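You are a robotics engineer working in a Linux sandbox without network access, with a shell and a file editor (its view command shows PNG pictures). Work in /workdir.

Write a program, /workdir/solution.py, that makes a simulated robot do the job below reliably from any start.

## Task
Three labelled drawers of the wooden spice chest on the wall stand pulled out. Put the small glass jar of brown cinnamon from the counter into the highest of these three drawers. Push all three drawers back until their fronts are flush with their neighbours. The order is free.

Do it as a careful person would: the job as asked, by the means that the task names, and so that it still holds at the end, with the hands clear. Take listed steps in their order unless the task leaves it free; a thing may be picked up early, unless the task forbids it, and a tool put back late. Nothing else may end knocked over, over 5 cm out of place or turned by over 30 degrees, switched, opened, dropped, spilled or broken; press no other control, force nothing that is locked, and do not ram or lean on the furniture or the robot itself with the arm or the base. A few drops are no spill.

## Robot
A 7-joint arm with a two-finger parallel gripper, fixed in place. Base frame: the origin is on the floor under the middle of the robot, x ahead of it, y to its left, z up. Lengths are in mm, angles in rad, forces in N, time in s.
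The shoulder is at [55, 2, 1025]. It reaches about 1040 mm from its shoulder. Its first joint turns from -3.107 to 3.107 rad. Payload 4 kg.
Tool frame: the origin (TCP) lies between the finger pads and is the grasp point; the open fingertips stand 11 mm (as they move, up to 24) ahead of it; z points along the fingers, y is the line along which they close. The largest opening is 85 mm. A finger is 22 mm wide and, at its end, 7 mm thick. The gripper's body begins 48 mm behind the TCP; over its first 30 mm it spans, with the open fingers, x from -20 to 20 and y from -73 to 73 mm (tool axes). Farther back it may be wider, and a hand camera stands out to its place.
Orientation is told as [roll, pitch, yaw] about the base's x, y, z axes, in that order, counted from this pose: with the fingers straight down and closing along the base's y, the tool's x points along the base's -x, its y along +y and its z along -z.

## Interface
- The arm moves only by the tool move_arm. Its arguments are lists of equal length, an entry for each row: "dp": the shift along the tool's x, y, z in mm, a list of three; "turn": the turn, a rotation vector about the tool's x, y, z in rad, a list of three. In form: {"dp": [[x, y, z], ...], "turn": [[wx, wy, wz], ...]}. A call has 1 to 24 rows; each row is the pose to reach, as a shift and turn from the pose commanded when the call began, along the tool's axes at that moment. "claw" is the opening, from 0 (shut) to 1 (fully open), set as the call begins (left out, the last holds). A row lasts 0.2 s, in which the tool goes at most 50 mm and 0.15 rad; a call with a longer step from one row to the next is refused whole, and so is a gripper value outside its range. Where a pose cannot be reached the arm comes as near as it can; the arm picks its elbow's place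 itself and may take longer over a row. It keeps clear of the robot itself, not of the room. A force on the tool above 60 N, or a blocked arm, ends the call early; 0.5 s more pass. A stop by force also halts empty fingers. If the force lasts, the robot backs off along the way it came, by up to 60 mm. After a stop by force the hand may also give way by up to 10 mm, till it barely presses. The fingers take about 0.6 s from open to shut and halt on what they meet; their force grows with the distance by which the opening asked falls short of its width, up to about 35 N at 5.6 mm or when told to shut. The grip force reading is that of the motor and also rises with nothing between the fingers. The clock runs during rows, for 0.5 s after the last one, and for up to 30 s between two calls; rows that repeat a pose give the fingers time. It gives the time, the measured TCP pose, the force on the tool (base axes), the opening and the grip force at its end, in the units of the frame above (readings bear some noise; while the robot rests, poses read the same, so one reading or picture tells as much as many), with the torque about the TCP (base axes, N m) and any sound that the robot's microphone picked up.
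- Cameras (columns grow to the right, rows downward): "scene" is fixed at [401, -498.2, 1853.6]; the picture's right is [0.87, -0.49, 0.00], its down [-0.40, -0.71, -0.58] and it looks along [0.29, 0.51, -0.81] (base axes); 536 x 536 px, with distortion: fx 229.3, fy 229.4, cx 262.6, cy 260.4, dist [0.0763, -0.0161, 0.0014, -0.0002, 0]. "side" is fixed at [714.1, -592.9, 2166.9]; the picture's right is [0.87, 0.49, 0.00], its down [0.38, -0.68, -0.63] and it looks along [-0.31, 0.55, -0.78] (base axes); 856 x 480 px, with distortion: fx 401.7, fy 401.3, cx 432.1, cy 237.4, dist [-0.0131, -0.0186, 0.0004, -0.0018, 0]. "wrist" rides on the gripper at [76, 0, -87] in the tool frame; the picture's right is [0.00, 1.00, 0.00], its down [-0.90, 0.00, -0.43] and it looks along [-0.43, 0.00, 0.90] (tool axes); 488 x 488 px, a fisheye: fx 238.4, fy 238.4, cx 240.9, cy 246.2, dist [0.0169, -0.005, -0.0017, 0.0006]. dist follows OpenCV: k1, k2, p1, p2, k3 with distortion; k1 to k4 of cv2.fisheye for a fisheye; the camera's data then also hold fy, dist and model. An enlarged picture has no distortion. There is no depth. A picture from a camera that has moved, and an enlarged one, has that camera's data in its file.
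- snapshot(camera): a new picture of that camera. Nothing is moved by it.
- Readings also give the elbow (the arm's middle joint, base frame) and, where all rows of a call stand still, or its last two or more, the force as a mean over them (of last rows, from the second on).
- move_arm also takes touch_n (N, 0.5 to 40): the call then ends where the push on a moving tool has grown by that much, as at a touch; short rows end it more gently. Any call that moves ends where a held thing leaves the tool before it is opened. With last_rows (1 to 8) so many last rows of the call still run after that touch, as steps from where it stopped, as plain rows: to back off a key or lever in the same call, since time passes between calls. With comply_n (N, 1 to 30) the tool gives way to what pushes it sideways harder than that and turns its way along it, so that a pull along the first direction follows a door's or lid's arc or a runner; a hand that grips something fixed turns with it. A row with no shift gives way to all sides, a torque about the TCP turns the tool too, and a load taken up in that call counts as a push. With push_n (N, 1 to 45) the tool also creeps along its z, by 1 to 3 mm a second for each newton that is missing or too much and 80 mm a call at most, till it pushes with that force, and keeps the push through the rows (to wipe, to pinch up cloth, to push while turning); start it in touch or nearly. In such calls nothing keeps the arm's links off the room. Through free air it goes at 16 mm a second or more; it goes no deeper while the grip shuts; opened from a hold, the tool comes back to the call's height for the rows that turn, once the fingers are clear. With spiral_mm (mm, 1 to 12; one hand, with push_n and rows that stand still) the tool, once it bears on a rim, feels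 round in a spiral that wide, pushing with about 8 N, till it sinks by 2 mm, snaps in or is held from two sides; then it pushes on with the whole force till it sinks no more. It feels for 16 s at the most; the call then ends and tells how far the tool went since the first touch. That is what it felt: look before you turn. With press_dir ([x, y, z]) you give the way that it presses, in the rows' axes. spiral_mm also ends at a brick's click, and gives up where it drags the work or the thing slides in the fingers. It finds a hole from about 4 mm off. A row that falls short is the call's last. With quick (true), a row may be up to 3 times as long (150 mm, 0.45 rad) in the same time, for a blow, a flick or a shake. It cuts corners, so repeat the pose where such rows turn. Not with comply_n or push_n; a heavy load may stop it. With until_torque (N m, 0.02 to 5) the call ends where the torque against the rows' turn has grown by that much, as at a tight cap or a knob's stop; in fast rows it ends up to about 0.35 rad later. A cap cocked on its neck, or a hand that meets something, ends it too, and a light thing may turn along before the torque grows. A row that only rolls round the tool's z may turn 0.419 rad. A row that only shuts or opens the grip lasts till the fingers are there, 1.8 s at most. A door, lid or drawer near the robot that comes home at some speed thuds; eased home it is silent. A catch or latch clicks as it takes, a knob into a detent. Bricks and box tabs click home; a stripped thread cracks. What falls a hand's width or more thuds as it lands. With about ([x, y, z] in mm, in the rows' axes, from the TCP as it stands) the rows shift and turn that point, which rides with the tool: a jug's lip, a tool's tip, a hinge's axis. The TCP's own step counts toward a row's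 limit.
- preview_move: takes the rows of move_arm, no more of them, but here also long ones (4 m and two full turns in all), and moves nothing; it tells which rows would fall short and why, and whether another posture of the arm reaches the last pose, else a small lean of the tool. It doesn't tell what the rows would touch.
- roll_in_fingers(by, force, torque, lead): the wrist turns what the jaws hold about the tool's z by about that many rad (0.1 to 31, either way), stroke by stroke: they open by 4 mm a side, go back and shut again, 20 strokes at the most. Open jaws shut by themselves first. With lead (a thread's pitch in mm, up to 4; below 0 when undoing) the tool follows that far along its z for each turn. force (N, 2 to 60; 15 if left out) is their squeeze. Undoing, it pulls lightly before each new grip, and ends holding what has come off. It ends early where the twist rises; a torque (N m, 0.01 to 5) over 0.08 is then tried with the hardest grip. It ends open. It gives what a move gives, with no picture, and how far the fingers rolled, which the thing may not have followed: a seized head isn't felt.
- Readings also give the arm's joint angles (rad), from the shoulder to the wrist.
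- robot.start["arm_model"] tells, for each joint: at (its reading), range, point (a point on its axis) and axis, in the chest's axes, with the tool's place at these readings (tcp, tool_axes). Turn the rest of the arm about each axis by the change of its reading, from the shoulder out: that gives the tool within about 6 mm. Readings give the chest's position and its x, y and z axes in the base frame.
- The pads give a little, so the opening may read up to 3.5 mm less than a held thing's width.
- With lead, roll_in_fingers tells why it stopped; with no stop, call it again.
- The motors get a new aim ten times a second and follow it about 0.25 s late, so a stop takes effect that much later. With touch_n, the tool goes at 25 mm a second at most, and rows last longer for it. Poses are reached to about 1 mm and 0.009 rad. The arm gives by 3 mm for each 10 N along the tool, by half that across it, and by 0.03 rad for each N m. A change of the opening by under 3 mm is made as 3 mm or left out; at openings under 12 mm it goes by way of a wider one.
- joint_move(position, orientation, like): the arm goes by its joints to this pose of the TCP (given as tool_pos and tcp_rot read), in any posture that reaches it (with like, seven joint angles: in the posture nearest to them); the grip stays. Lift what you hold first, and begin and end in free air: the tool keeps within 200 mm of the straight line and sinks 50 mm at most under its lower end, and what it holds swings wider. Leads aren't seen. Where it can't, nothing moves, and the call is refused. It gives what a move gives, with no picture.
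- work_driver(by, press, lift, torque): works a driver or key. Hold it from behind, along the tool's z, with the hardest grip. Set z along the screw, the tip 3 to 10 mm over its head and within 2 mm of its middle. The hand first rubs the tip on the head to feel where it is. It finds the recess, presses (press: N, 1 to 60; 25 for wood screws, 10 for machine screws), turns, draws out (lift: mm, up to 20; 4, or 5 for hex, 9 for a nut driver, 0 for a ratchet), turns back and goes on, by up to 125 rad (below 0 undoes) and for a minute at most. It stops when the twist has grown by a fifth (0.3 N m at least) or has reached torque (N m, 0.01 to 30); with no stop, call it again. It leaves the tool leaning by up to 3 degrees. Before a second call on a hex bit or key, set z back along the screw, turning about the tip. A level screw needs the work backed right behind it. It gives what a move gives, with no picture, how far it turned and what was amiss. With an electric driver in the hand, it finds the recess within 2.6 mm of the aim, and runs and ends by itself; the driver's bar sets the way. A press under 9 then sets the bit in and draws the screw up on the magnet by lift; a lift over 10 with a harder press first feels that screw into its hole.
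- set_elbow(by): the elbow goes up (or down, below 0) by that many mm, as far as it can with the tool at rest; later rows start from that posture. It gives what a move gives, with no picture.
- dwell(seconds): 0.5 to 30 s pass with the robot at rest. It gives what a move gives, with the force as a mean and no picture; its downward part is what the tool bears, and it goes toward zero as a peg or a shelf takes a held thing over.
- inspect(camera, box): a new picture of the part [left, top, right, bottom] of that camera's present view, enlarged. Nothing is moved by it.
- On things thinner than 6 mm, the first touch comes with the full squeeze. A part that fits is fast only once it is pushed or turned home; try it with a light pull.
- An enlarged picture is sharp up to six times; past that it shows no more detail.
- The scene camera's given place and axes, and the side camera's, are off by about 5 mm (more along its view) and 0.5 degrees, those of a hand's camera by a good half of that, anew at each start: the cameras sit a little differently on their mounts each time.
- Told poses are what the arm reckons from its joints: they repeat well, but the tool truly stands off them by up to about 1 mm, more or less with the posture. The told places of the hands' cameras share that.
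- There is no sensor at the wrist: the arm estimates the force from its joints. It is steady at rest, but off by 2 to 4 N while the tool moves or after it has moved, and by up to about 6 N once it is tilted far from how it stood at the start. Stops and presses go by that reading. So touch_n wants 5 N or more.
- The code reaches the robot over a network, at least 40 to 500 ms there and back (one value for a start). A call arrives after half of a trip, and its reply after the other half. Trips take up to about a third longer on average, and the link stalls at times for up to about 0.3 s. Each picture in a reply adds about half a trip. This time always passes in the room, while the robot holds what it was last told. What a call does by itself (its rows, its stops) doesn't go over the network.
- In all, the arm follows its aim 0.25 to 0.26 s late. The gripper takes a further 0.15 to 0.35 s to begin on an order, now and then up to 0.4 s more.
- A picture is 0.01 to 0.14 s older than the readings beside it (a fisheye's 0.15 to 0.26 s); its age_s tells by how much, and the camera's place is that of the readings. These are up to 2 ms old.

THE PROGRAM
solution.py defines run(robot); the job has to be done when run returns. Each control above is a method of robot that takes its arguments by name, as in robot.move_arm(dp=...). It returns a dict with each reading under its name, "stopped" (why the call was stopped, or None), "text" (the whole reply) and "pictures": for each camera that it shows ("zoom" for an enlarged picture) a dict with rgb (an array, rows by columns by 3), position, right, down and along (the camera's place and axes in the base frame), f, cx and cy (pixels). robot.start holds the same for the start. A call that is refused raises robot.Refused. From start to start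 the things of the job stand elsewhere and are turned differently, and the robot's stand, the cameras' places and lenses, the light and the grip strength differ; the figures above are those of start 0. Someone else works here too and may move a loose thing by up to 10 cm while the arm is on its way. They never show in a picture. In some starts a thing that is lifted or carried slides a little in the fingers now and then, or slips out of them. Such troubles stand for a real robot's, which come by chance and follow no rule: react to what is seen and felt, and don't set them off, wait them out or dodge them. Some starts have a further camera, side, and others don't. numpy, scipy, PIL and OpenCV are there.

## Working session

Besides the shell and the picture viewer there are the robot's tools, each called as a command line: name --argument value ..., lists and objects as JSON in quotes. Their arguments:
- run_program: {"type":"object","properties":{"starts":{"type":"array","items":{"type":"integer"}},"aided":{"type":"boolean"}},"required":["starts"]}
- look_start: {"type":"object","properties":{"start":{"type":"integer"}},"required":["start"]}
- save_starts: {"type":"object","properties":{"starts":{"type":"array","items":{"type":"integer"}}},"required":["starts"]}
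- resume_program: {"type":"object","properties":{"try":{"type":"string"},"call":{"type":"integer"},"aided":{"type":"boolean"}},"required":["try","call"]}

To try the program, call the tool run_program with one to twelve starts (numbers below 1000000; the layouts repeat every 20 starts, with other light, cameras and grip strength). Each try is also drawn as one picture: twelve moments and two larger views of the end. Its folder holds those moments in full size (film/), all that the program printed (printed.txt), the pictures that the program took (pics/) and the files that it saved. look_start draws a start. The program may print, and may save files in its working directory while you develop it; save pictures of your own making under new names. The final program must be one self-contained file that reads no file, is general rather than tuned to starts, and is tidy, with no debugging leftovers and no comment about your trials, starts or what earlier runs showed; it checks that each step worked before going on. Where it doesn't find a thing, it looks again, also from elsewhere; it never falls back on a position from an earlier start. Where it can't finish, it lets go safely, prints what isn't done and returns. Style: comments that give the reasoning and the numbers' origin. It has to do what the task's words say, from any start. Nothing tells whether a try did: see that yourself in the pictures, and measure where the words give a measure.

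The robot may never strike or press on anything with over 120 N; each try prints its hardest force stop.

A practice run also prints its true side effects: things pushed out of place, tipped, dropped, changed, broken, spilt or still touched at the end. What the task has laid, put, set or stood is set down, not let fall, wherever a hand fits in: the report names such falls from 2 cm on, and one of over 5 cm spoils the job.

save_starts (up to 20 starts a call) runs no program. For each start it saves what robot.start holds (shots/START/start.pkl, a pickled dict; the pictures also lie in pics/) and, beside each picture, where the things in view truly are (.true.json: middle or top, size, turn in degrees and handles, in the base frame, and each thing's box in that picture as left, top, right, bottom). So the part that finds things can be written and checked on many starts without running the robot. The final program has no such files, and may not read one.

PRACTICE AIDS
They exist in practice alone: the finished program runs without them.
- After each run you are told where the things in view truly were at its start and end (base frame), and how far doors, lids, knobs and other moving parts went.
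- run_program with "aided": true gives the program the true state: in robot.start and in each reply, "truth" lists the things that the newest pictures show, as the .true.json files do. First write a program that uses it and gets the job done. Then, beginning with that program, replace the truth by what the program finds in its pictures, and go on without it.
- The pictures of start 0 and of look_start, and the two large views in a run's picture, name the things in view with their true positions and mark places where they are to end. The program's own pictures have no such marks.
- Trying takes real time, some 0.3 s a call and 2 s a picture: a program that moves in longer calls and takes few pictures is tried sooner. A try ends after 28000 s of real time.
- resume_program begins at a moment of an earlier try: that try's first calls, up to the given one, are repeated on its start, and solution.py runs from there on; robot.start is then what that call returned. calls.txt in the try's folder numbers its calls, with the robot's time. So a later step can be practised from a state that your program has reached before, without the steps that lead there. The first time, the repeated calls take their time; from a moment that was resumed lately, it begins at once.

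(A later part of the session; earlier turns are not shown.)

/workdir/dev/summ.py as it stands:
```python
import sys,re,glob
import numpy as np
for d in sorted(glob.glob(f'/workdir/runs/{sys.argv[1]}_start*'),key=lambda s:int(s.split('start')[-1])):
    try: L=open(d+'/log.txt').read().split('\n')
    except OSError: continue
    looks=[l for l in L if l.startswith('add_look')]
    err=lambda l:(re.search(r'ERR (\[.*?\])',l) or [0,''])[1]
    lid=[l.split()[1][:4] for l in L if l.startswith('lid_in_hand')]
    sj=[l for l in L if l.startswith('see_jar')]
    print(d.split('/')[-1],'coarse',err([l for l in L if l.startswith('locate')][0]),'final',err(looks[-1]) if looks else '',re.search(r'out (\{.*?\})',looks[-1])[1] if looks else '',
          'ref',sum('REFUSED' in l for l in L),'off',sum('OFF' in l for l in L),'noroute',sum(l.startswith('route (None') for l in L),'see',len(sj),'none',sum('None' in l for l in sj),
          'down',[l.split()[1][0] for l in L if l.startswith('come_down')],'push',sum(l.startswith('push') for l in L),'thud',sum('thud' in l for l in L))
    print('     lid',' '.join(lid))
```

run_program --starts '[20,21,22,23,25,27,28,30,31,32,33,34]' --aided true

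```text
start 20: the program ran to its end; ended at 146 s after 90 calls; force stops 0; side effects: none; picture: runs/017_start20/film.png
truly, at the start (base frame, mm): cinnamon jar middle [449.0, -414.0, 909.0], turned 128.0 degrees; cinnamon drawer middle [450.0, 485.0, 1290.0], slid to 120.0 (shut 0.0, open 125.0); sugar drawer middle [690.0, 301.0, 1182.0], slid to 80.0 (shut 0.0, open 125.0); walnut drawer middle [570.0, 393.0, 1074.0], slid to 100.0 (shut 0.0, open 125.0); sugar cube middle [677.0, 319.0, 1161.0], turned -39.0 degrees; sugar cube middle [656.0, 343.0, 1161.0], turned -57.0 degrees
truly, at the end (base frame, mm): cinnamon jar middle [555.0, 589.0, 1305.0], turned -135.0 degrees; cinnamon drawer middle [534.0, 570.0, 1290.0], slid to -0.0 (shut 0.0, open 125.0); sugar drawer middle [747.0, 358.0, 1182.0], slid to -0.0 (shut 0.0, open 125.0); walnut drawer middle [641.0, 464.0, 1074.0], slid to -0.0 (shut 0.0, open 125.0); mahlab drawer middle [747.0, 358.0, 1290.0], slid to 0.0 (shut 0.0, open 125.0); aniseed drawer middle [641.0, 464.0, 1290.0], slid to 0.0 (shut 0.0, open 125.0); sage drawer middle [641.0, 464.0, 1182.0], slid to 0.0 (shut 0.0, open 125.0); sugar cube middle [713.0, 399.0, 1161.0], turned -57.0 degrees; sugar cube middle [734.0, 376.0, 1161.0], turned -39.0 degrees; soap drawer middle [853.0, 252.0, 1290.0], slid to 0.0 (shut 0.0, open 125.0); sugar cube middle [753.0, 396.0, 1161.0], turned -25.0 degrees; sugar cube middle [735.0, 418.0, 1161.0], turned -28.0 degrees
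truly, parts that move: cinnamon drawer slides from 0 (shut) to 125 (open) mm: 120 at the start, -0 to 120 on the way, -0 at the end; sugar drawer slides from 0 (shut) to 125 (open) mm: 80 at the start, -0 to 80 on the way, -0 at the end; walnut drawer slides from 0 (shut) to 125 (open) mm: 100 at the start, -0 to 100 on the way, -0 at the end; sage drawer slides from 0 (shut) to 125 (open) mm: 0 at the start, 0 to 0 on the way, 0 at the end; aniseed drawer slides from 0 (shut) to 125 (open) mm: 0 at the start, 0 to 0 on the way, 0 at the end; linden drawer slides from 0 (shut) to 125 (open) mm: 0 at the start, 0 to 0 on the way, 0 at the end; garlic drawer slides from 0 (shut) to 125 (open) mm: 0 at the start, 0 to 0 on the way, 0 at the end; mahlab drawer slides from 0 (shut) to 125 (open) mm: 0 at the start, 0 to 0 on the way, 0 at the end
The jar stands in the highest drawer, and the three drawers are flush.

start 21: the program ran to its end; ended at 170 s after 88 calls; force stops 0; side effects: none; picture: runs/017_start21/film.png
truly, at the start (base frame, mm): cinnamon jar middle [-14.0, -518.0, 909.0], turned -110.0 degrees; cinnamon drawer middle [411.0, 175.0, 1290.0], slid to 120.0 (shut 0.0, open 125.0); sugar drawer middle [451.0, -125.0, 1182.0], slid to 80.0 (shut 0.0, open 125.0); walnut drawer middle [431.0, 25.0, 1074.0], slid to 100.0 (shut 0.0, open 125.0); sugar cube middle [454.0, -103.0, 1161.0], turned -84.0 degrees; sugar cube middle [456.0, -72.0, 1161.0], turned -102.0 degrees; sugar cube middle [483.0, -102.0, 1161.0], turned -70.0 degrees; sugar cube middle [486.0, -74.0, 1161.0], turned -73.0 degrees; bay leaf drawer middle [531.0, -125.0, 1074.0], slid to 0.0 (shut 0.0, open 125.0); walnut middle [436.0, 10.0, 1062.0], turned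 -88.0 degrees; tea drawer middle [531.0, -275.0, 1182.0], slid to -0.0 (shut 0.0, open 125.0); clove drawer middle [531.0, -275.0, 1074.0], slid to 0.0 (shut 0.0, open 125.0); walnut middle [488.0, 11.0, 1062.0], turned -107.0 degrees; mahlab drawer middle [531.0, -125.0, 1290.0], slid to 0.0 (shut 0.0, open 125.0); walnut middle [437.0, 66.0, 1062.0], turned -103.0 degrees; soap drawer middle [531.0, -275.0, 1290.0], slid to 0.0 (shut 0.0, open 125.0)
truly, at the end (base frame, mm): cinnamon jar middle [552.0, 172.0, 1305.0], turned -43.0 degrees; cinnamon drawer middle [531.0, 175.0, 1290.0], slid to -0.0 (shut 0.0, open 125.0); sugar drawer middle [531.0, -125.0, 1182.0], slid to -0.0 (shut 0.0, open 125.0); walnut drawer middle [531.0, 25.0, 1074.0], slid to -0.0 (shut 0.0, open 125.0); mahlab drawer middle [531.0, -125.0, 1290.0], slid to 0.0 (shut 0.0, open 125.0); aniseed drawer middle [531.0, 25.0, 1290.0], slid to 0.0 (shut 0.0, open 125.0); sage drawer middle [531.0, 25.0, 1182.0], slid to 0.0 (shut 0.0, open 125.0); sugar cube middle [536.0, -72.0, 1161.0], turned -102.0 degrees; sugar cube middle [534.0, -103.0, 1161.0], turned -84.0 degrees; sugar cube middle [563.0, -102.0, 1161.0], turned -70.0 degrees; sugar cube middle [566.0, -74.0, 1161.0], turned -73.0 degrees; bay leaf drawer middle [531.0, -125.0, 1074.0], slid to 0.0 (shut 0.0, open 125.0); soap drawer middle [531.0, -275.0, 1290.0], slid to 0.0 (shut 0.0, open 125.0); walnut middle [536.0, 10.0, 1062.0], turned -88.0 degrees; tea drawer middle [531.0, -275.0, 1182.0], slid to -0.0 (shut 0.0, open 125.0); linden drawer middle [531.0, 175.0, 1182.0], slid to 0.0 (shut 0.0, open 125.0)
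truly, parts that move: cinnamon drawer slides from 0 (shut) to 125 (open) mm: 120 at the start, -0 to 120 on the way, -0 at the end; sugar drawer slides from 0 (shut) to 125 (open) mm: 80 at the start, -0 to 80 on the way, -0 at the end; walnut drawer slides from 0 (shut) to 125 (open) mm: 100 at the start, -0 to 100 on the way, -0 at the end; bay leaf drawer slides from 0 (shut) to 125 (open) mm: 0 at the start, 0 to 0 on the way, 0 at the end; tea drawer slides from 0 (shut) to 125 (open) mm: -0 at the start, -0 to -0 on the way, -0 at the end; clove drawer slides from 0 (shut) to 125 (open) mm: 0 at the start, 0 to 0 on the way, 0 at the end; mahlab drawer slides from 0 (shut) to 125 (open) mm: 0 at the start, 0 to 0 on the way, 0 at the end; soap drawer slides from 0 (shut) to 125 (open) mm: 0 at the start, 0 to 0 on the way, 0 at the end
The jar stands in the highest drawer, and the three drawers are flush.

start 22: the program ran to its end; ended at 175 s after 99 calls; force stops 0; side effects: none; picture: runs/017_start22/film.png
truly, at the start (base frame, mm): cinnamon jar middle [483.0, -357.0, 909.0], turned 166.0 degrees; cinnamon drawer middle [308.0, 626.0, 1290.0], slid to 120.0 (shut 0.0, open 125.0); sugar drawer middle [549.0, 443.0, 1182.0], slid to 80.0 (shut 0.0, open 125.0); walnut drawer middle [428.0, 534.0, 1074.0], slid to 100.0 (shut 0.0, open 125.0); flour bowl middle [670.0, -175.0, 894.0], turned 135.0 degrees; chestnut middle [396.0, -339.0, 877.0], turned 135.0 degrees; dough mixer hook middle [870.0, 35.0, 970.0], turned to 0.0 degrees (shut 0.0, open 360.0); dough mixer head middle [923.0, -18.0, 1101.0], turned to -0.0 degrees (shut 0.0, open 55.0); mixer bowl middle [873.0, 32.0, 936.0], turned 135.0 degrees
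truly, at the end (base frame, mm): cinnamon jar middle [410.0, 727.0, 1305.0], turned -94.0 degrees; cinnamon drawer middle [393.0, 711.0, 1290.0], slid to -0.0 (shut 0.0, open 125.0); sugar drawer middle [605.0, 499.0, 1182.0], slid to -0.0 (shut 0.0, open 125.0); walnut drawer middle [499.0, 605.0, 1074.0], slid to -0.0 (shut 0.0, open 125.0); sage drawer middle [499.0, 605.0, 1182.0], slid to 0.0 (shut 0.0, open 125.0); mahlab drawer middle [605.0, 499.0, 1290.0], slid to 0.0 (shut 0.0, open 125.0); aniseed drawer middle [499.0, 605.0, 1290.0], slid to 0.0 (shut 0.0, open 125.0); bay leaf drawer middle [605.0, 499.0, 1074.0], slid to 0.0 (shut 0.0, open 125.0); walnut middle [513.0, 598.0, 1062.0], turned -43.0 degrees; walnut middle [474.0, 638.0, 1062.0], turned -58.0 degrees; tea drawer middle [711.0, 393.0, 1182.0], slid to -0.0 (shut 0.0, open 125.0); linden drawer middle [393.0, 711.0, 1182.0], slid to 0.0 (shut 0.0, open 125.0); soap drawer middle [711.0, 393.0, 1290.0], slid to 0.0 (shut 0.0, open 125.0); olive oil soap middle [717.0, 428.0, 1279.0], turned -45.0 degrees; clove drawer middle [711.0, 393.0, 1074.0], slid to 0.0 (shut 0.0, open 125.0); garlic drawer middle [393.0, 711.0, 1074.0], slid to 0.0 (shut 0.0, open 125.0)
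truly, parts that move: cinnamon drawer slides from 0 (shut) to 125 (open) mm: 120 at the start, -0 to 120 on the way, -0 at the end; sugar drawer slides from 0 (shut) to 125 (open) mm: 80 at the start, -0 to 80 on the way, -0 at the end; walnut drawer slides from 0 (shut) to 125 (open) mm: 100 at the start, -0 to 100 on the way, -0 at the end; dough mixer hook turns from 0 (shut) to 360 (open) degrees: 0 at the start, 0 to 0 on the way, 0 at the end; dough mixer head turns from 0 (shut) to 55 (open) degrees: -0 at the start, -0 to -0 on the way, -0 at the end; linden drawer slides from 0 (shut) to 125 (open) mm: 0 at the start, 0 to 0 on the way, 0 at the end; sage drawer slides from 0 (shut) to 125 (open) mm: 0 at the start, 0 to 0 on the way, 0 at the end; mahlab drawer slides from 0 (shut) to 125 (open) mm: 0 at the start, 0 to 0 on the way, 0 at the end
The jar stands in the highest drawer, and the three drawers are flush.

start 23: the program ran to its end; ended at 157 s after 86 calls; force stops 0; side effects: none; picture: runs/017_start23/film.png
truly, at the start (base frame, mm): cinnamon jar middle [21.0, -613.0, 909.0], turned -66.0 degrees; cinnamon drawer middle [461.0, 125.0, 1290.0], slid to 120.0 (shut 0.0, open 125.0); sugar drawer middle [501.0, -175.0, 1182.0], slid to 80.0 (shut 0.0, open 125.0); walnut drawer middle [481.0, -25.0, 1074.0], slid to 100.0 (shut 0.0, open 125.0); sugar cube middle [504.0, -153.0, 1161.0], turned -84.0 degrees; tea drawer middle [581.0, -325.0, 1182.0], slid to -0.0 (shut 0.0, open 125.0); clove drawer middle [581.0, -325.0, 1074.0], slid to 0.0 (shut 0.0, open 125.0); sugar cube middle [506.0, -122.0, 1161.0], turned -102.0 degrees; bay leaf drawer middle [581.0, -175.0, 1074.0], slid to 0.0 (shut 0.0, open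 125.0); soap drawer middle [581.0, -325.0, 1290.0], slid to 0.0 (shut 0.0, open 125.0); mahlab drawer middle [581.0, -175.0, 1290.0], slid to 0.0 (shut 0.0, open 125.0); walnut middle [486.0, -40.0, 1062.0], turned -88.0 degrees; walnut middle [538.0, -39.0, 1062.0], turned -107.0 degrees; walnut middle [487.0, 16.0, 1062.0], turned -103.0 degrees; sage drawer middle [581.0, -25.0, 1182.0], slid to 0.0 (shut 0.0, open 125.0); walnut middle [537.0, 12.0, 1062.0], turned -99.0 degrees
truly, at the end (base frame, mm): cinnamon jar middle [601.0, 125.0, 1305.0], turned 36.0 degrees; cinnamon drawer middle [581.0, 125.0, 1290.0], slid to -0.0 (shut 0.0, open 125.0); sugar drawer middle [581.0, -175.0, 1182.0], slid to -0.0 (shut 0.0, open 125.0); walnut drawer middle [581.0, -25.0, 1074.0], slid to 0.0 (shut 0.0, open 125.0); mahlab drawer middle [581.0, -175.0, 1290.0], slid to 0.0 (shut 0.0, open 125.0); aniseed drawer middle [581.0, -25.0, 1290.0], slid to 0.0 (shut 0.0, open 125.0); sage drawer middle [581.0, -25.0, 1182.0], slid to 0.0 (shut 0.0, open 125.0); sugar cube middle [586.0, -122.0, 1161.0], turned -102.0 degrees; sugar cube middle [584.0, -153.0, 1161.0], turned -84.0 degrees; soap drawer middle [581.0, -325.0, 1290.0], slid to 0.0 (shut 0.0, open 125.0)
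truly, parts that move: cinnamon drawer slides from 0 (shut) to 125 (open) mm: 120 at the start, -0 to 120 on the way, -0 at the end; sugar drawer slides from 0 (shut) to 125 (open) mm: 80 at the start, -0 to 80 on the way, -0 at the end; walnut drawer slides from 0 (shut) to 125 (open) mm: 100 at the start, -0 to 100 on the way, 0 at the end; tea drawer slides from 0 (shut) to 125 (open) mm: -0 at the start, -0 to -0 on the way, -0 at the end; clove drawer slides from 0 (shut) to 125 (open) mm: 0 at the start, 0 to 0 on the way, 0 at the end; bay leaf drawer slides from 0 (shut) to 125 (open) mm: 0 at the start, 0 to 0 on the way, 0 at the end; soap drawer slides from 0 (shut) to 125 (open) mm: 0 at the start, 0 to 0 on the way, 0 at the end; mahlab drawer slides from 0 (shut) to 125 (open) mm: 0 at the start, 0 to 0 on the way, 0 at the end
The jar stands in the highest drawer, and the three drawers are flush.

start 25: the program ran to its end; ended at 141 s after 87 calls; force stops 0; side effects: none; picture: runs/017_start25/film.png
truly, at the start (base frame, mm): cinnamon jar middle [203.0, -529.0, 909.0], turned 167.0 degrees; cinnamon drawer middle [461.0, 125.0, 1290.0], slid to 120.0 (shut 0.0, open 125.0); sugar drawer middle [501.0, -175.0, 1182.0], slid to 80.0 (shut 0.0, open 125.0); walnut drawer middle [481.0, -25.0, 1074.0], slid to 100.0 (shut 0.0, open 125.0); sugar cube middle [504.0, -153.0, 1161.0], turned -84.0 degrees; sugar cube middle [533.0, -152.0, 1161.0], turned -70.0 degrees; tea drawer middle [581.0, -325.0, 1182.0], slid to -0.0 (shut 0.0, open 125.0); clove drawer middle [581.0, -325.0, 1074.0], slid to 0.0 (shut 0.0, open 125.0); bay leaf drawer middle [581.0, -175.0, 1074.0], slid to 0.0 (shut 0.0, open 125.0); soap drawer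 middle [581.0, -325.0, 1290.0], slid to 0.0 (shut 0.0, open 125.0); walnut middle [486.0, -40.0, 1062.0], turned -88.0 degrees; mahlab drawer middle [581.0, -175.0, 1290.0], slid to 0.0 (shut 0.0, open 125.0); walnut middle [538.0, -39.0, 1062.0], turned -107.0 degrees; walnut middle [487.0, 16.0, 1062.0], turned -103.0 degrees; sage drawer middle [581.0, -25.0, 1182.0], slid to 0.0 (shut 0.0, open 125.0); walnut middle [537.0, 12.0, 1062.0], turned -99.0 degrees
truly, at the end (base frame, mm): cinnamon jar middle [603.0, 123.0, 1305.0], turned -137.0 degrees; cinnamon drawer middle [581.0, 125.0, 1290.0], slid to -0.0 (shut 0.0, open 125.0); sugar drawer middle [581.0, -175.0, 1182.0], slid to -0.0 (shut 0.0, open 125.0); walnut drawer middle [581.0, -25.0, 1074.0], slid to -0.0 (shut 0.0, open 125.0); mahlab drawer middle [581.0, -175.0, 1290.0], slid to 0.0 (shut 0.0, open 125.0); aniseed drawer middle [581.0, -25.0, 1290.0], slid to 0.0 (shut 0.0, open 125.0); sage drawer middle [581.0, -25.0, 1182.0], slid to 0.0 (shut 0.0, open 125.0); sugar cube middle [584.0, -153.0, 1161.0], turned -84.0 degrees; soap drawer middle [581.0, -325.0, 1290.0], slid to 0.0 (shut 0.0, open 125.0); sugar cube middle [613.0, -152.0, 1161.0], turned -70.0 degrees
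truly, parts that move: cinnamon drawer slides from 0 (shut) to 125 (open) mm: 120 at the start, -0 to 120 on the way, -0 at the end; sugar drawer slides from 0 (shut) to 125 (open) mm: 80 at the start, -0 to 80 on the way, -0 at the end; walnut drawer slides from 0 (shut) to 125 (open) mm: 100 at the start, -0 to 100 on the way, -0 at the end; tea drawer slides from 0 (shut) to 125 (open) mm: -0 at the start, -0 to -0 on the way, -0 at the end; clove drawer slides from 0 (shut) to 125 (open) mm: 0 at the start, 0 to 0 on the way, 0 at the end; bay leaf drawer slides from 0 (shut) to 125 (open) mm: 0 at the start, 0 to 0 on the way, 0 at the end; soap drawer slides from 0 (shut) to 125 (open) mm: 0 at the start, 0 to 0 on the way, 0 at the end; mahlab drawer slides from 0 (shut) to 125 (open) mm: 0 at the start, 0 to 0 on the way, 0 at the end
The jar stands in the highest drawer, and the three drawers are flush.

start 27: the program ran to its end; ended at 158 s after 92 calls; force stops 0; side effects: none; picture: runs/017_start27/film.png
truly, at the start (base frame, mm): cinnamon jar middle [704.0, -104.0, 909.0], turned 139.0 degrees; cinnamon drawer middle [450.0, 556.0, 1290.0], slid to 120.0 (shut 0.0, open 125.0); sugar drawer middle [690.0, 372.0, 1182.0], slid to 80.0 (shut 0.0, open 125.0); walnut drawer middle [570.0, 464.0, 1074.0], slid to 100.0 (shut 0.0, open 125.0)
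truly, at the end (base frame, mm): cinnamon jar middle [549.0, 654.0, 1305.0], turned -167.0 degrees; cinnamon drawer middle [534.0, 641.0, 1290.0], slid to -0.0 (shut 0.0, open 125.0); sugar drawer middle [747.0, 428.0, 1182.0], slid to -0.0 (shut 0.0, open 125.0); walnut drawer middle [641.0, 534.0, 1074.0], slid to -0.0 (shut 0.0, open 125.0); mahlab drawer middle [747.0, 428.0, 1290.0], slid to 0.0 (shut 0.0, open 125.0); aniseed drawer middle [641.0, 534.0, 1290.0], slid to 0.0 (shut 0.0, open 125.0); sage drawer middle [641.0, 534.0, 1182.0], slid to 0.0 (shut 0.0, open 125.0); sugar cube middle [713.0, 470.0, 1161.0], turned -57.0 degrees; sugar cube middle [734.0, 446.0, 1161.0], turned -39.0 degrees; bay leaf drawer middle [747.0, 428.0, 1074.0], slid to 0.0 (shut 0.0, open 125.0); sugar cube middle [753.0, 467.0, 1161.0], turned -25.0 degrees; sugar cube middle [735.0, 489.0, 1161.0], turned -28.0 degrees
truly, parts that move: cinnamon drawer slides from 0 (shut) to 125 (open) mm: 120 at the start, -0 to 120 on the way, -0 at the end; sugar drawer slides from 0 (shut) to 125 (open) mm: 80 at the start, -0 to 80 on the way, -0 at the end; walnut drawer slides from 0 (shut) to 125 (open) mm: 100 at the start, -0 to 100 on the way, -0 at the end; mahlab drawer slides from 0 (shut) to 125 (open) mm: 0 at the start, 0 to 0 on the way, 0 at the end; sage drawer slides from 0 (shut) to 125 (open) mm: 0 at the start, 0 to 0 on the way, 0 at the end; aniseed drawer slides from 0 (shut) to 125 (open) mm: 0 at the start, 0 to 0 on the way, 0 at the end; linden drawer slides from 0 (shut) to 125 (open) mm: 0 at the start, 0 to 0 on the way, 0 at the end; soap drawer slides from 0 (shut) to 125 (open) mm: 0 at the start, 0 to 0 on the way, 0 at the end
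The jar stands in the highest drawer, and the three drawers are flush.

start 28: the program ran to its end; ended at 133 s after 85 calls; force stops 0; side effects: none; picture: runs/017_start28/film.png
truly, at the start (base frame, mm): cinnamon jar middle [-13.0, -566.0, 909.0], turned 160.0 degrees; cinnamon drawer middle [411.0, 75.0, 1290.0], slid to 120.0 (shut 0.0, open 125.0); sugar drawer middle [451.0, -225.0, 1182.0], slid to 80.0 (shut 0.0, open 125.0); walnut drawer middle [431.0, -75.0, 1074.0], slid to 100.0 (shut 0.0, open 125.0); linden drawer middle [531.0, 75.0, 1182.0], slid to 0.0 (shut 0.0, open 125.0); garlic drawer middle [531.0, 75.0, 1074.0], slid to 0.0 (shut 0.0, open 125.0); walnut middle [437.0, -34.0, 1062.0], turned -103.0 degrees; walnut middle [487.0, -38.0, 1062.0], turned -99.0 degrees; walnut middle [436.0, -90.0, 1062.0], turned -88.0 degrees; sage drawer middle [531.0, -75.0, 1182.0], slid to 0.0 (shut 0.0, open 125.0); walnut middle [488.0, -89.0, 1062.0], turned -107.0 degrees; aniseed drawer middle [531.0, -75.0, 1290.0], slid to 0.0 (shut 0.0, open 125.0); sugar cube middle [456.0, -172.0, 1161.0], turned -102.0 degrees
truly, at the end (base frame, mm): cinnamon jar middle [554.0, 76.0, 1305.0], turned -89.0 degrees; cinnamon drawer middle [531.0, 75.0, 1290.0], slid to -0.0 (shut 0.0, open 125.0); sugar drawer middle [531.0, -225.0, 1182.0], slid to -0.0 (shut 0.0, open 125.0); walnut drawer middle [531.0, -75.0, 1074.0], slid to -0.0 (shut 0.0, open 125.0); mahlab drawer middle [531.0, -225.0, 1290.0], slid to 0.0 (shut 0.0, open 125.0); aniseed drawer middle [531.0, -75.0, 1290.0], slid to 0.0 (shut 0.0, open 125.0); sage drawer middle [531.0, -75.0, 1182.0], slid to 0.0 (shut 0.0, open 125.0); sugar cube middle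 [536.0, -172.0, 1161.0], turned -102.0 degrees; sugar cube middle [534.0, -203.0, 1161.0], turned -84.0 degrees; soap drawer middle [531.0, -375.0, 1290.0], slid to 0.0 (shut 0.0, open 125.0); sugar cube middle [563.0, -202.0, 1161.0], turned -70.0 degrees; sugar cube middle [566.0, -174.0, 1161.0], turned -73.0 degrees
truly, parts that move: cinnamon drawer slides from 0 (shut) to 125 (open) mm: 120 at the start, -0 to 120 on the way, -0 at the end; sugar drawer slides from 0 (shut) to 125 (open) mm: 80 at the start, -0 to 80 on the way, -0 at the end; walnut drawer slides from 0 (shut) to 125 (open) mm: 100 at the start, -0 to 100 on the way, -0 at the end; linden drawer slides from 0 (shut) to 125 (open) mm: 0 at the start, 0 to 0 on the way, 0 at the end; garlic drawer slides from 0 (shut) to 125 (open) mm: 0 at the start, 0 to 0 on the way, 0 at the end; sage drawer slides from 0 (shut) to 125 (open) mm: 0 at the start, 0 to 0 on the way, 0 at the end; aniseed drawer slides from 0 (shut) to 125 (open) mm: 0 at the start, 0 to 0 on the way, 0 at the end; mahlab drawer slides from 0 (shut) to 125 (open) mm: 0 at the start, 0 to 0 on the way, 0 at the end
The jar stands in the highest drawer, and the three drawers are flush.

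start 30: the program ran to its end; ended at 159 s after 93 calls; force stops 0; side effects: none; picture: runs/017_start30/film.png
truly, at the start (base frame, mm): cinnamon jar middle [167.0, -612.0, 909.0], turned -21.0 degrees; cinnamon drawer middle [661.0, 125.0, 1290.0], slid to 120.0 (shut 0.0, open 125.0); sugar drawer middle [701.0, -175.0, 1182.0], slid to 80.0 (shut 0.0, open 125.0); walnut drawer middle [681.0, -25.0, 1074.0], slid to 100.0 (shut 0.0, open 125.0); walnut middle [686.0, -40.0, 1062.0], turned -88.0 degrees; walnut middle [687.0, 16.0, 1062.0], turned -103.0 degrees; sugar cube middle [704.0, -153.0, 1161.0], turned -84.0 degrees; walnut middle [737.0, 12.0, 1062.0], turned -99.0 degrees; sugar cube middle [733.0, -152.0, 1161.0], turned -70.0 degrees; sage drawer middle [781.0, -25.0, 1182.0], slid to 0.0 (shut 0.0, open 125.0); bay leaf drawer middle [781.0, -175.0, 1074.0], slid to 0.0 (shut 0.0, open 125.0); aniseed drawer middle [781.0, -25.0, 1290.0], slid to 0.0 (shut 0.0, open 125.0); linden drawer middle [781.0, 125.0, 1182.0], slid to 0.0 (shut 0.0, open 125.0); garlic drawer middle [781.0, 125.0, 1074.0], slid to 0.0 (shut 0.0, open 125.0)
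truly, at the end (base frame, mm): cinnamon jar middle [800.0, 127.0, 1305.0], turned 63.0 degrees; cinnamon drawer middle [781.0, 125.0, 1290.0], slid to -0.0 (shut 0.0, open 125.0); sugar drawer middle [781.0, -175.0, 1182.0], slid to -0.0 (shut 0.0, open 125.0); walnut drawer middle [781.0, -25.0, 1074.0], slid to -0.0 (shut 0.0, open 125.0); mahlab drawer middle [781.0, -175.0, 1290.0], slid to 0.0 (shut 0.0, open 125.0); aniseed drawer middle [781.0, -25.0, 1290.0], slid to 0.0 (shut 0.0, open 125.0); sage drawer middle [781.0, -25.0, 1182.0], slid to 0.0 (shut 0.0, open 125.0); sugar cube middle [784.0, -153.0, 1161.0], turned -84.0 degrees; sugar cube middle [813.0, -152.0, 1161.0], turned -70.0 degrees; bay leaf drawer middle [781.0, -175.0, 1074.0], slid to 0.0 (shut 0.0, open 125.0); soap drawer middle [781.0, -325.0, 1290.0], slid to 0.0 (shut 0.0, open 125.0); walnut middle [786.0, -40.0, 1062.0], turned -88.0 degrees; tea drawer middle [781.0, -325.0, 1182.0], slid to -0.0 (shut 0.0, open 125.0); linden drawer middle [781.0, 125.0, 1182.0], slid to 0.0 (shut 0.0, open 125.0); olive oil soap middle [810.0, -304.0, 1279.0], turned -90.0 degrees; walnut middle [787.0, 16.0, 1062.0], turned -103.0 degrees
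truly, parts that move: cinnamon drawer slides from 0 (shut) to 125 (open) mm: 120 at the start, -0 to 120.6 on the way, -0 at the end; sugar drawer slides from 0 (shut) to 125 (open) mm: 80 at the start, -0 to 80 on the way, -0 at the end; walnut drawer slides from 0 (shut) to 125 (open) mm: 100 at the start, -0 to 100 on the way, -0 at the end; sage drawer slides from 0 (shut) to 125 (open) mm: 0 at the start, 0 to 0 on the way, 0 at the end; bay leaf drawer slides from 0 (shut) to 125 (open) mm: 0 at the start, 0 to 0 on the way, 0 at the end; aniseed drawer slides from 0 (shut) to 125 (open) mm: 0 at the start, 0 to 0 on the way, 0 at the end; linden drawer slides from 0 (shut) to 125 (open) mm: 0 at the start, 0 to 0 on the way, 0 at the end; garlic drawer slides from 0 (shut) to 125 (open) mm: 0 at the start, 0 to 0 on the way, 0 at the end
The jar stands in the highest drawer, and the three drawers are flush.

start 31: the program ran to its end; ended at 146 s after 84 calls; force stops 0; side effects: none; picture: runs/017_start31/film.png
truly, at the start (base frame, mm): cinnamon jar middle [26.0, -469.0, 909.0], turned 126.0 degrees; cinnamon drawer middle [711.0, 175.0, 1290.0], slid to 120.0 (shut 0.0, open 125.0); sugar drawer middle [751.0, -125.0, 1182.0], slid to 80.0 (shut 0.0, open 125.0); walnut drawer middle [731.0, 25.0, 1074.0], slid to 100.0 (shut 0.0, open 125.0); walnut middle [736.0, 10.0, 1062.0], turned -88.0 degrees; walnut middle [737.0, 66.0, 1062.0], turned -103.0 degrees; walnut middle [788.0, 11.0, 1062.0], turned -107.0 degrees; walnut middle [787.0, 62.0, 1062.0], turned -99.0 degrees
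truly, at the end (base frame, mm): cinnamon jar middle [851.0, 173.0, 1305.0], turned -74.0 degrees; cinnamon drawer middle [831.0, 175.0, 1290.0], slid to -0.0 (shut 0.0, open 125.0); sugar drawer middle [831.0, -125.0, 1182.0], slid to -0.0 (shut 0.0, open 125.0); walnut drawer middle [831.0, 25.0, 1074.0], slid to -0.0 (shut 0.0, open 125.0); mahlab drawer middle [831.0, -125.0, 1290.0], slid to 0.0 (shut 0.0, open 125.0); aniseed drawer middle [831.0, 25.0, 1290.0], slid to 0.0 (shut 0.0, open 125.0); sage drawer middle [831.0, 25.0, 1182.0], slid to 0.0 (shut 0.0, open 125.0); bay leaf drawer middle [831.0, -125.0, 1074.0], slid to 0.0 (shut 0.0, open 125.0); soap drawer middle [831.0, -275.0, 1290.0], slid to 0.0 (shut 0.0, open 125.0); walnut middle [836.0, 10.0, 1062.0], turned -88.0 degrees; tea drawer middle [831.0, -275.0, 1182.0], slid to -0.0 (shut 0.0, open 125.0); olive oil soap middle [860.0, -254.0, 1279.0], turned -90.0 degrees; linden drawer middle [831.0, 175.0, 1182.0], slid to 0.0 (shut 0.0, open 125.0); walnut middle [837.0, 66.0, 1062.0], turned -103.0 degrees
truly, parts that move: cinnamon drawer slides from 0 (shut) to 125 (open) mm: 120 at the start, -0 to 120.2 on the way, -0 at the end; sugar drawer slides from 0 (shut) to 125 (open) mm: 80 at the start, -0 to 80 on the way, -0 at the end; walnut drawer slides from 0 (shut) to 125 (open) mm: 100 at the start, -0 to 100 on the way, -0 at the end; linden drawer slides from 0 (shut) to 125 (open) mm: 0 at the start, 0 to 0 on the way, 0 at the end; garlic drawer slides from 0 (shut) to 125 (open) mm: 0 at the start, 0 to 0 on the way, 0 at the end; sage drawer slides from 0 (shut) to 125 (open) mm: 0 at the start, 0 to 0 on the way, 0 at the end; aniseed drawer slides from 0 (shut) to 125 (open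) mm: 0 at the start, 0 to 0 on the way, 0 at the end; mahlab drawer slides from 0 (shut) to 125 (open) mm: 0 at the start, 0 to 0 on the way, 0 at the end
The jar stands in the highest drawer, and the three drawers are flush.

start 32: the program ran to its end; ended at 150 s after 89 calls; force stops 0; side effects: none; picture: runs/017_start32/film.png
truly, at the start (base frame, mm): cinnamon jar middle [544.0, -395.0, 909.0], turned -40.0 degrees; cinnamon drawer middle [379.0, 556.0, 1290.0], slid to 120.0 (shut 0.0, open 125.0); sugar drawer middle [619.0, 372.0, 1182.0], slid to 80.0 (shut 0.0, open 125.0); walnut drawer middle [499.0, 464.0, 1074.0], slid to 100.0 (shut 0.0, open 125.0); sugar cube middle [606.0, 390.0, 1161.0], turned -39.0 degrees; sugar cube middle [585.0, 413.0, 1161.0], turned -57.0 degrees
truly, at the end (base frame, mm): cinnamon jar middle [478.0, 655.0, 1305.0], turned 45.0 degrees; cinnamon drawer middle [464.0, 641.0, 1290.0], slid to -0.0 (shut 0.0, open 125.0); sugar drawer middle [676.0, 428.0, 1182.0], slid to -0.0 (shut 0.0, open 125.0); walnut drawer middle [570.0, 534.0, 1074.0], slid to 0.0 (shut 0.0, open 125.0); aniseed drawer middle [570.0, 534.0, 1290.0], slid to 0.0 (shut 0.0, open 125.0); mahlab drawer middle [676.0, 428.0, 1290.0], slid to 0.0 (shut 0.0, open 125.0); sage drawer middle [570.0, 534.0, 1182.0], slid to 0.0 (shut 0.0, open 125.0); sugar cube middle [642.0, 470.0, 1161.0], turned -57.0 degrees; sugar cube middle [663.0, 446.0, 1161.0], turned -39.0 degrees; bay leaf drawer middle [676.0, 428.0, 1074.0], slid to 0.0 (shut 0.0, open 125.0); soap drawer middle [782.0, 322.0, 1290.0], slid to 0.0 (shut 0.0, open 125.0); linden drawer middle [464.0, 641.0, 1182.0], slid to 0.0 (shut 0.0, open 125.0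); tea drawer middle [782.0, 322.0, 1182.0], slid to -0.0 (shut 0.0, open 125.0)
truly, parts that move: cinnamon drawer slides from 0 (shut) to 125 (open) mm: 120 at the start, -0 to 120 on the way, -0 at the end; sugar drawer slides from 0 (shut) to 125 (open) mm: 80 at the start, -0 to 80 on the way, -0 at the end; walnut drawer slides from 0 (shut) to 125 (open) mm: 100 at the start, -0 to 100 on the way, 0 at the end; mahlab drawer slides from 0 (shut) to 125 (open) mm: 0 at the start, 0 to 0 on the way, 0 at the end; aniseed drawer slides from 0 (shut) to 125 (open) mm: 0 at the start, 0 to 0 on the way, 0 at the end; sage drawer slides from 0 (shut) to 125 (open) mm: 0 at the start, 0 to 0 on the way, 0 at the end; soap drawer slides from 0 (shut) to 125 (open) mm: 0 at the start, 0 to 0 on the way, 0 at the end; bay leaf drawer slides from 0 (shut) to 125 (open) mm: 0 at the start, 0 to 0 on the way, 0 at the end
The jar stands in the highest drawer, and the three drawers are flush.

start 33: the program ran to its end; ended at 154 s after 83 calls; force stops 0; side effects: none; picture: runs/017_start33/film.png
truly, at the start (base frame, mm): cinnamon jar middle [462.0, -565.0, 909.0], turned 78.0 degrees; cinnamon drawer middle [711.0, 75.0, 1290.0], slid to 120.0 (shut 0.0, open 125.0); sugar drawer middle [751.0, -225.0, 1182.0], slid to 80.0 (shut 0.0, open 125.0); walnut drawer middle [731.0, -75.0, 1074.0], slid to 100.0 (shut 0.0, open 125.0); walnut middle [736.0, -90.0, 1062.0], turned -88.0 degrees; walnut middle [737.0, -34.0, 1062.0], turned -103.0 degrees; sugar cube middle [754.0, -203.0, 1161.0], turned -84.0 degrees; walnut middle [788.0, -89.0, 1062.0], turned -107.0 degrees; walnut middle [787.0, -38.0, 1062.0], turned -99.0 degrees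; sugar cube middle [786.0, -174.0, 1161.0], turned -73.0 degrees; sugar cube middle [783.0, -202.0, 1161.0], turned -70.0 degrees; sage drawer middle [831.0, -75.0, 1182.0], slid to 0.0 (shut 0.0, open 125.0); bay leaf drawer middle [831.0, -225.0, 1074.0], slid to 0.0 (shut 0.0, open 125.0); aniseed drawer middle [831.0, -75.0, 1290.0], slid to 0.0 (shut 0.0, open 125.0); linden drawer middle [831.0, 75.0, 1182.0], slid to 0.0 (shut 0.0, open 125.0); garlic drawer middle [831.0, 75.0, 1074.0], slid to 0.0 (shut 0.0, open 125.0)
truly, at the end (base frame, mm): cinnamon jar middle [850.0, 76.0, 1305.0], turned 141.0 degrees; cinnamon drawer middle [831.0, 75.0, 1290.0], slid to -0.0 (shut 0.0, open 125.0); sugar drawer middle [831.0, -225.0, 1182.0], slid to -0.0 (shut 0.0, open 125.0); walnut drawer middle [831.0, -75.0, 1074.0], slid to -0.0 (shut 0.0, open 125.0); aniseed drawer middle [831.0, -75.0, 1290.0], slid to 0.0 (shut 0.0, open 125.0); mahlab drawer middle [831.0, -225.0, 1290.0], slid to 0.0 (shut 0.0, open 125.0); sage drawer middle [831.0, -75.0, 1182.0], slid to 0.0 (shut 0.0, open 125.0); sugar cube middle [834.0, -203.0, 1161.0], turned -84.0 degrees; bay leaf drawer middle [831.0, -225.0, 1074.0], slid to 0.0 (shut 0.0, open 125.0); sugar cube middle [863.0, -202.0, 1161.0], turned -70.0 degrees; sugar cube middle [866.0, -174.0, 1161.0], turned -73.0 degrees
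truly, parts that move: cinnamon drawer slides from 0 (shut) to 125 (open) mm: 120 at the start, -0 to 120 on the way, -0 at the end; sugar drawer slides from 0 (shut) to 125 (open) mm: 80 at the start, -0 to 80 on the way, -0 at the end; walnut drawer slides from 0 (shut) to 125 (open) mm: 100 at the start, -0 to 100 on the way, -0 at the end; sage drawer slides from 0 (shut) to 125 (open) mm: 0 at the start, 0 to 0 on the way, 0 at the end; bay leaf drawer slides from 0 (shut) to 125 (open) mm: 0 at the start, 0 to 0 on the way, 0 at the end; aniseed drawer slides from 0 (shut) to 125 (open) mm: 0 at the start, 0 to 0 on the way, 0 at the end; linden drawer slides from 0 (shut) to 125 (open) mm: 0 at the start, 0 to 0 on the way, 0 at the end; garlic drawer slides from 0 (shut) to 125 (open) mm: 0 at the start, 0 to 0 on the way, 0 at the end
The jar stands in the highest drawer, and the three drawers are flush.

start 34: the program ran to its end; ended at 158 s after 103 calls; force stops 0; side effects: none; picture: runs/017_start34/film.png
truly, at the start (base frame, mm): cinnamon jar middle [57.0, -612.0, 909.0], turned -43.0 degrees; cinnamon drawer middle [661.0, 225.0, 1290.0], slid to 120.0 (shut 0.0, open 125.0); sugar drawer middle [701.0, -75.0, 1182.0], slid to 80.0 (shut 0.0, open 125.0); walnut drawer middle [681.0, 75.0, 1074.0], slid to 100.0 (shut 0.0, open 125.0); walnut middle [686.0, 60.0, 1062.0], turned -88.0 degrees; sugar cube middle [704.0, -53.0, 1161.0], turned -84.0 degrees; walnut middle [687.0, 116.0, 1062.0], turned -103.0 degrees; sugar cube middle [733.0, -52.0, 1161.0], turned -70.0 degrees; walnut middle [738.0, 61.0, 1062.0], turned -107.0 degrees; walnut middle [737.0, 112.0, 1062.0], turned -99.0 degrees; bay leaf drawer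 middle [781.0, -75.0, 1074.0], slid to 0.0 (shut 0.0, open 125.0); sage drawer middle [781.0, 75.0, 1182.0], slid to 0.0 (shut 0.0, open 125.0); mahlab drawer middle [781.0, -75.0, 1290.0], slid to 0.0 (shut 0.0, open 125.0); aniseed drawer middle [781.0, 75.0, 1290.0], slid to 0.0 (shut 0.0, open 125.0)
truly, at the end (base frame, mm): cinnamon jar middle [802.0, 224.0, 1305.0], turned 35.0 degrees; cinnamon drawer middle [781.0, 225.0, 1290.0], slid to -0.0 (shut 0.0, open 125.0); sugar drawer middle [781.0, -75.0, 1182.0], slid to -0.0 (shut 0.0, open 125.0); walnut drawer middle [781.0, 75.0, 1074.0], slid to -0.0 (shut 0.0, open 125.0); mahlab drawer middle [781.0, -75.0, 1290.0], slid to 0.0 (shut 0.0, open 125.0); aniseed drawer middle [781.0, 75.0, 1290.0], slid to 0.0 (shut 0.0, open 125.0); sage drawer middle [781.0, 75.0, 1182.0], slid to 0.0 (shut 0.0, open 125.0); sugar cube middle [784.0, -53.0, 1161.0], turned -84.0 degrees; sugar cube middle [813.0, -52.0, 1161.0], turned -70.0 degrees; bay leaf drawer middle [781.0, -75.0, 1074.0], slid to 0.0 (shut 0.0, open 125.0); soap drawer middle [781.0, -225.0, 1290.0], slid to 0.0 (shut 0.0, open 125.0); walnut middle [786.0, 60.0, 1062.0], turned -88.0 degrees; tea drawer middle [781.0, -225.0, 1182.0], slid to -0.0 (shut 0.0, open 125.0); olive oil soap middle [810.0, -204.0, 1279.0], turned -90.0 degrees; linden drawer middle [781.0, 225.0, 1182.0], slid to 0.0 (shut 0.0, open 125.0); walnut middle [787.0, 116.0, 1062.0], turned -103.0 degrees
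truly, parts that move: cinnamon drawer slides from 0 (shut) to 125 (open) mm: 120 at the start, -0 to 120 on the way, -0 at the end; sugar drawer slides from 0 (shut) to 125 (open) mm: 80 at the start, -0 to 80 on the way, -0 at the end; walnut drawer slides from 0 (shut) to 125 (open) mm: 100 at the start, -0 to 100 on the way, -0 at the end; bay leaf drawer slides from 0 (shut) to 125 (open) mm: 0 at the start, 0 to 0 on the way, 0 at the end; sage drawer slides from 0 (shut) to 125 (open) mm: 0 at the start, 0 to 0 on the way, 0 at the end; mahlab drawer slides from 0 (shut) to 125 (open) mm: 0 at the start, 0 to 0 on the way, 0 at the end; aniseed drawer slides from 0 (shut) to 125 (open) mm: 0 at the start, 0 to 0 on the way, 0 at the end; tea drawer slides from 0 (shut) to 125 (open) mm: -0 at the start, -0 to -0 on the way, -0 at the end
The jar stands in the highest drawer, and the three drawers are flush.
```

```bash
cd /workdir && cp dev/main.py dev/good2.py && python3 dev/summ.py 017 | cut -c1-200; grep -H -E "OFF|REFUSED" runs/017_start*/log.txt | cut -c10-240
```

```text
017_start20 coarse [-8.4 -6.3  0. ] final [0.3 0.8 0.1] {(1, 2): 0.8, (2, 1): 0.8, (0, 0): -0.1} ref 0 off 0 noroute 0 see 6 none 0 down ['T'] push 3 thud 1
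     lid 17.7 17.7 18.2 17.5 17.4 10.3 9.77
017_start21 coarse [6.  3.5 0. ] final [ 0.4 -2.  -0.1] {(0, 0): 0.1, (1, 2): 0.2, (2, 1): -0.4} ref 0 off 0 noroute 0 see 6 none 0 down ['T'] push 3 thud 1
     lid 18.4 18.6 18.8 19.4 19.4 20.9 20.8
017_start22 coarse [-10.7  -3.2   0. ] final [-0.7 -2.4 -4.3] {(0, 0): -0.1, (1, 2): -1.0, (2, 1): -1.2} ref 1 off 1 noroute 0 see 6 none 0 down ['T'] push 3 thud 1
     lid 14.1 14.0 13.3 13.5 13.7 15.0 15.4 15.8 16.1
017_start23 coarse [ 1.4 -8.8  0. ] final [-0.3 -0.8 -0.2] {(0, 0): 0.1, (1, 2): 0.2, (2, 1): 0.2} ref 0 off 1 noroute 0 see 6 none 0 down ['T'] push 3 thud 1
     lid 19.2 18.7 17.9 18.6 20.0 20.8 21.2
017_start25 coarse [ 0.9 -5.   0. ] final [ 2.1 -0.9  0.2] {(0, 0): -0.2, (1, 2): -0.7, (2, 1): -0.9} ref 0 off 1 noroute 0 see 6 none 0 down ['T'] push 3 thud 1
     lid 18.8 18.8 18.8 17.8 17.4 19.3 18.1
017_start27 coarse [-13.6   4.8   0. ] final [-0.1 -2.   0.4] {(0, 0): -0.6, (1, 2): 0.2, (2, 1): 1.1} ref 0 off 0 noroute 0 see 6 none 0 down ['T'] push 3 thud 3
     lid 20.7 20.0 21.4 19.8 21.7 22.9 23.3
017_start28 coarse [-12.9   8.    0. ] final [ 1.4 -0.  -1.1] {(0, 0): -0.1, (1, 2): -0.1, (2, 1): -0.2} ref 1 off 0 noroute 0 see 6 none 0 down ['T'] push 3 thud 0
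     lid 18.0 19.1 19.1 21.6 19.9 20.9 21.8
017_start30 coarse [-6.3 -3.5  0. ] final [-0.6  0.2 -0.6] {(0, 0): -0.1, (1, 2): 0.0, (2, 1): 0.1} ref 0 off 0 noroute 0 see 6 none 0 down ['T'] push 3 thud 2
     lid 16.7 16.3 16.6 15.6 18.6 19.4 21.1 21.0 20.5
017_start31 coarse [-13.3  -1.6   0. ] final [-0.6 -2.8  1.9] {(0, 0): -0.6, (1, 2): -0.2, (2, 1): 0.5} ref 0 off 0 noroute 0 see 6 none 0 down ['T'] push 3 thud 0
     lid 18.8 18.9 18.9 18.2 19.8 22.3 23.6
017_start32 coarse [ 5.2 -6.7  0. ] final [ 0.4  0.7 -0.6] {(0, 0): 0.9, (1, 2): 1.7, (2, 1): 0.1} ref 0 off 1 noroute 0 see 6 none 0 down ['T'] push 3 thud 2
     lid 19.0 18.9 18.8 18.1 20.0 20.8 21.4
017_start33 coarse [ 0.8 -7.   0. ] final [0.5 0.1 0. ] {(0, 0): 0.5, (1, 2): -0.1, (2, 1): 0.0} ref 0 off 0 noroute 0 see 6 none 0 down ['T'] push 3 thud 0
     lid 20.2 20.5 20.4 19.7 20.0 21.0 20.2
017_start34 coarse [11.6  4.4  0. ] final [ 0.2 -1.3  0.3] {(1, 2): 0.0, (2, 1): -0.7, (0, 0): 1.9} ref 0 off 0 noroute 0 see 11 none 1 down ['F', 'T'] push 3 thud 2
     lid 18.4 18.3 18.2 17.8 17.8 19.3 19.4
start22/log.txt:   joint_move 11.3 [  40.7   26.4 1749.6] F [-5.9  0.3 -2.2] w 0.0   q [0.92, -0.42, -1.26, 0.87, 1.89, 1.76, -2.38] ('OFF', [0.25, -0.82, -0.2, 0.89, 0.28, 1.09, -2.02])
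start22/log.txt:  REFUSED joint_move it found no way there; nothing moved
start23/log.txt:   joint_move 126.6 [ 357.    14.2 1467.8] F [-0.2  2.1 -1.3] w 0.0   q [0.22, -0.56, 0.29, 1.42, -0.3, 1.16, -0.06] ('OFF', [1.27, -0.71, 0.16, 1.42, 0.8, 1.37, -0.91])
start25/log.txt:   joint_move 113.1 [ 356.3   65.9 1457.5] F [-0.8 -2.4  2.3] w 0.0   q [0.82, -0.61, 0.14, 1.47, 0.38, 1.12, -0.62] ('OFF', [1.26, -0.65, 0.12, 1.47, 0.8, 1.31, -0.93])
start28/log.txt:  REFUSED joint_move it found no way there; nothing moved
start32/log.txt:   joint_move 122.9 [ 128.   584.6 1421.4] F [ 0.3 -2.   0.4] w 0.0   q [0.21, -0.01, -0.96, 1.52, -1.23, 0.58, 0.61] ('OFF', [0.16, 0.68, -2.06, 1.52, -1.82, -0.61, 1.85])
```

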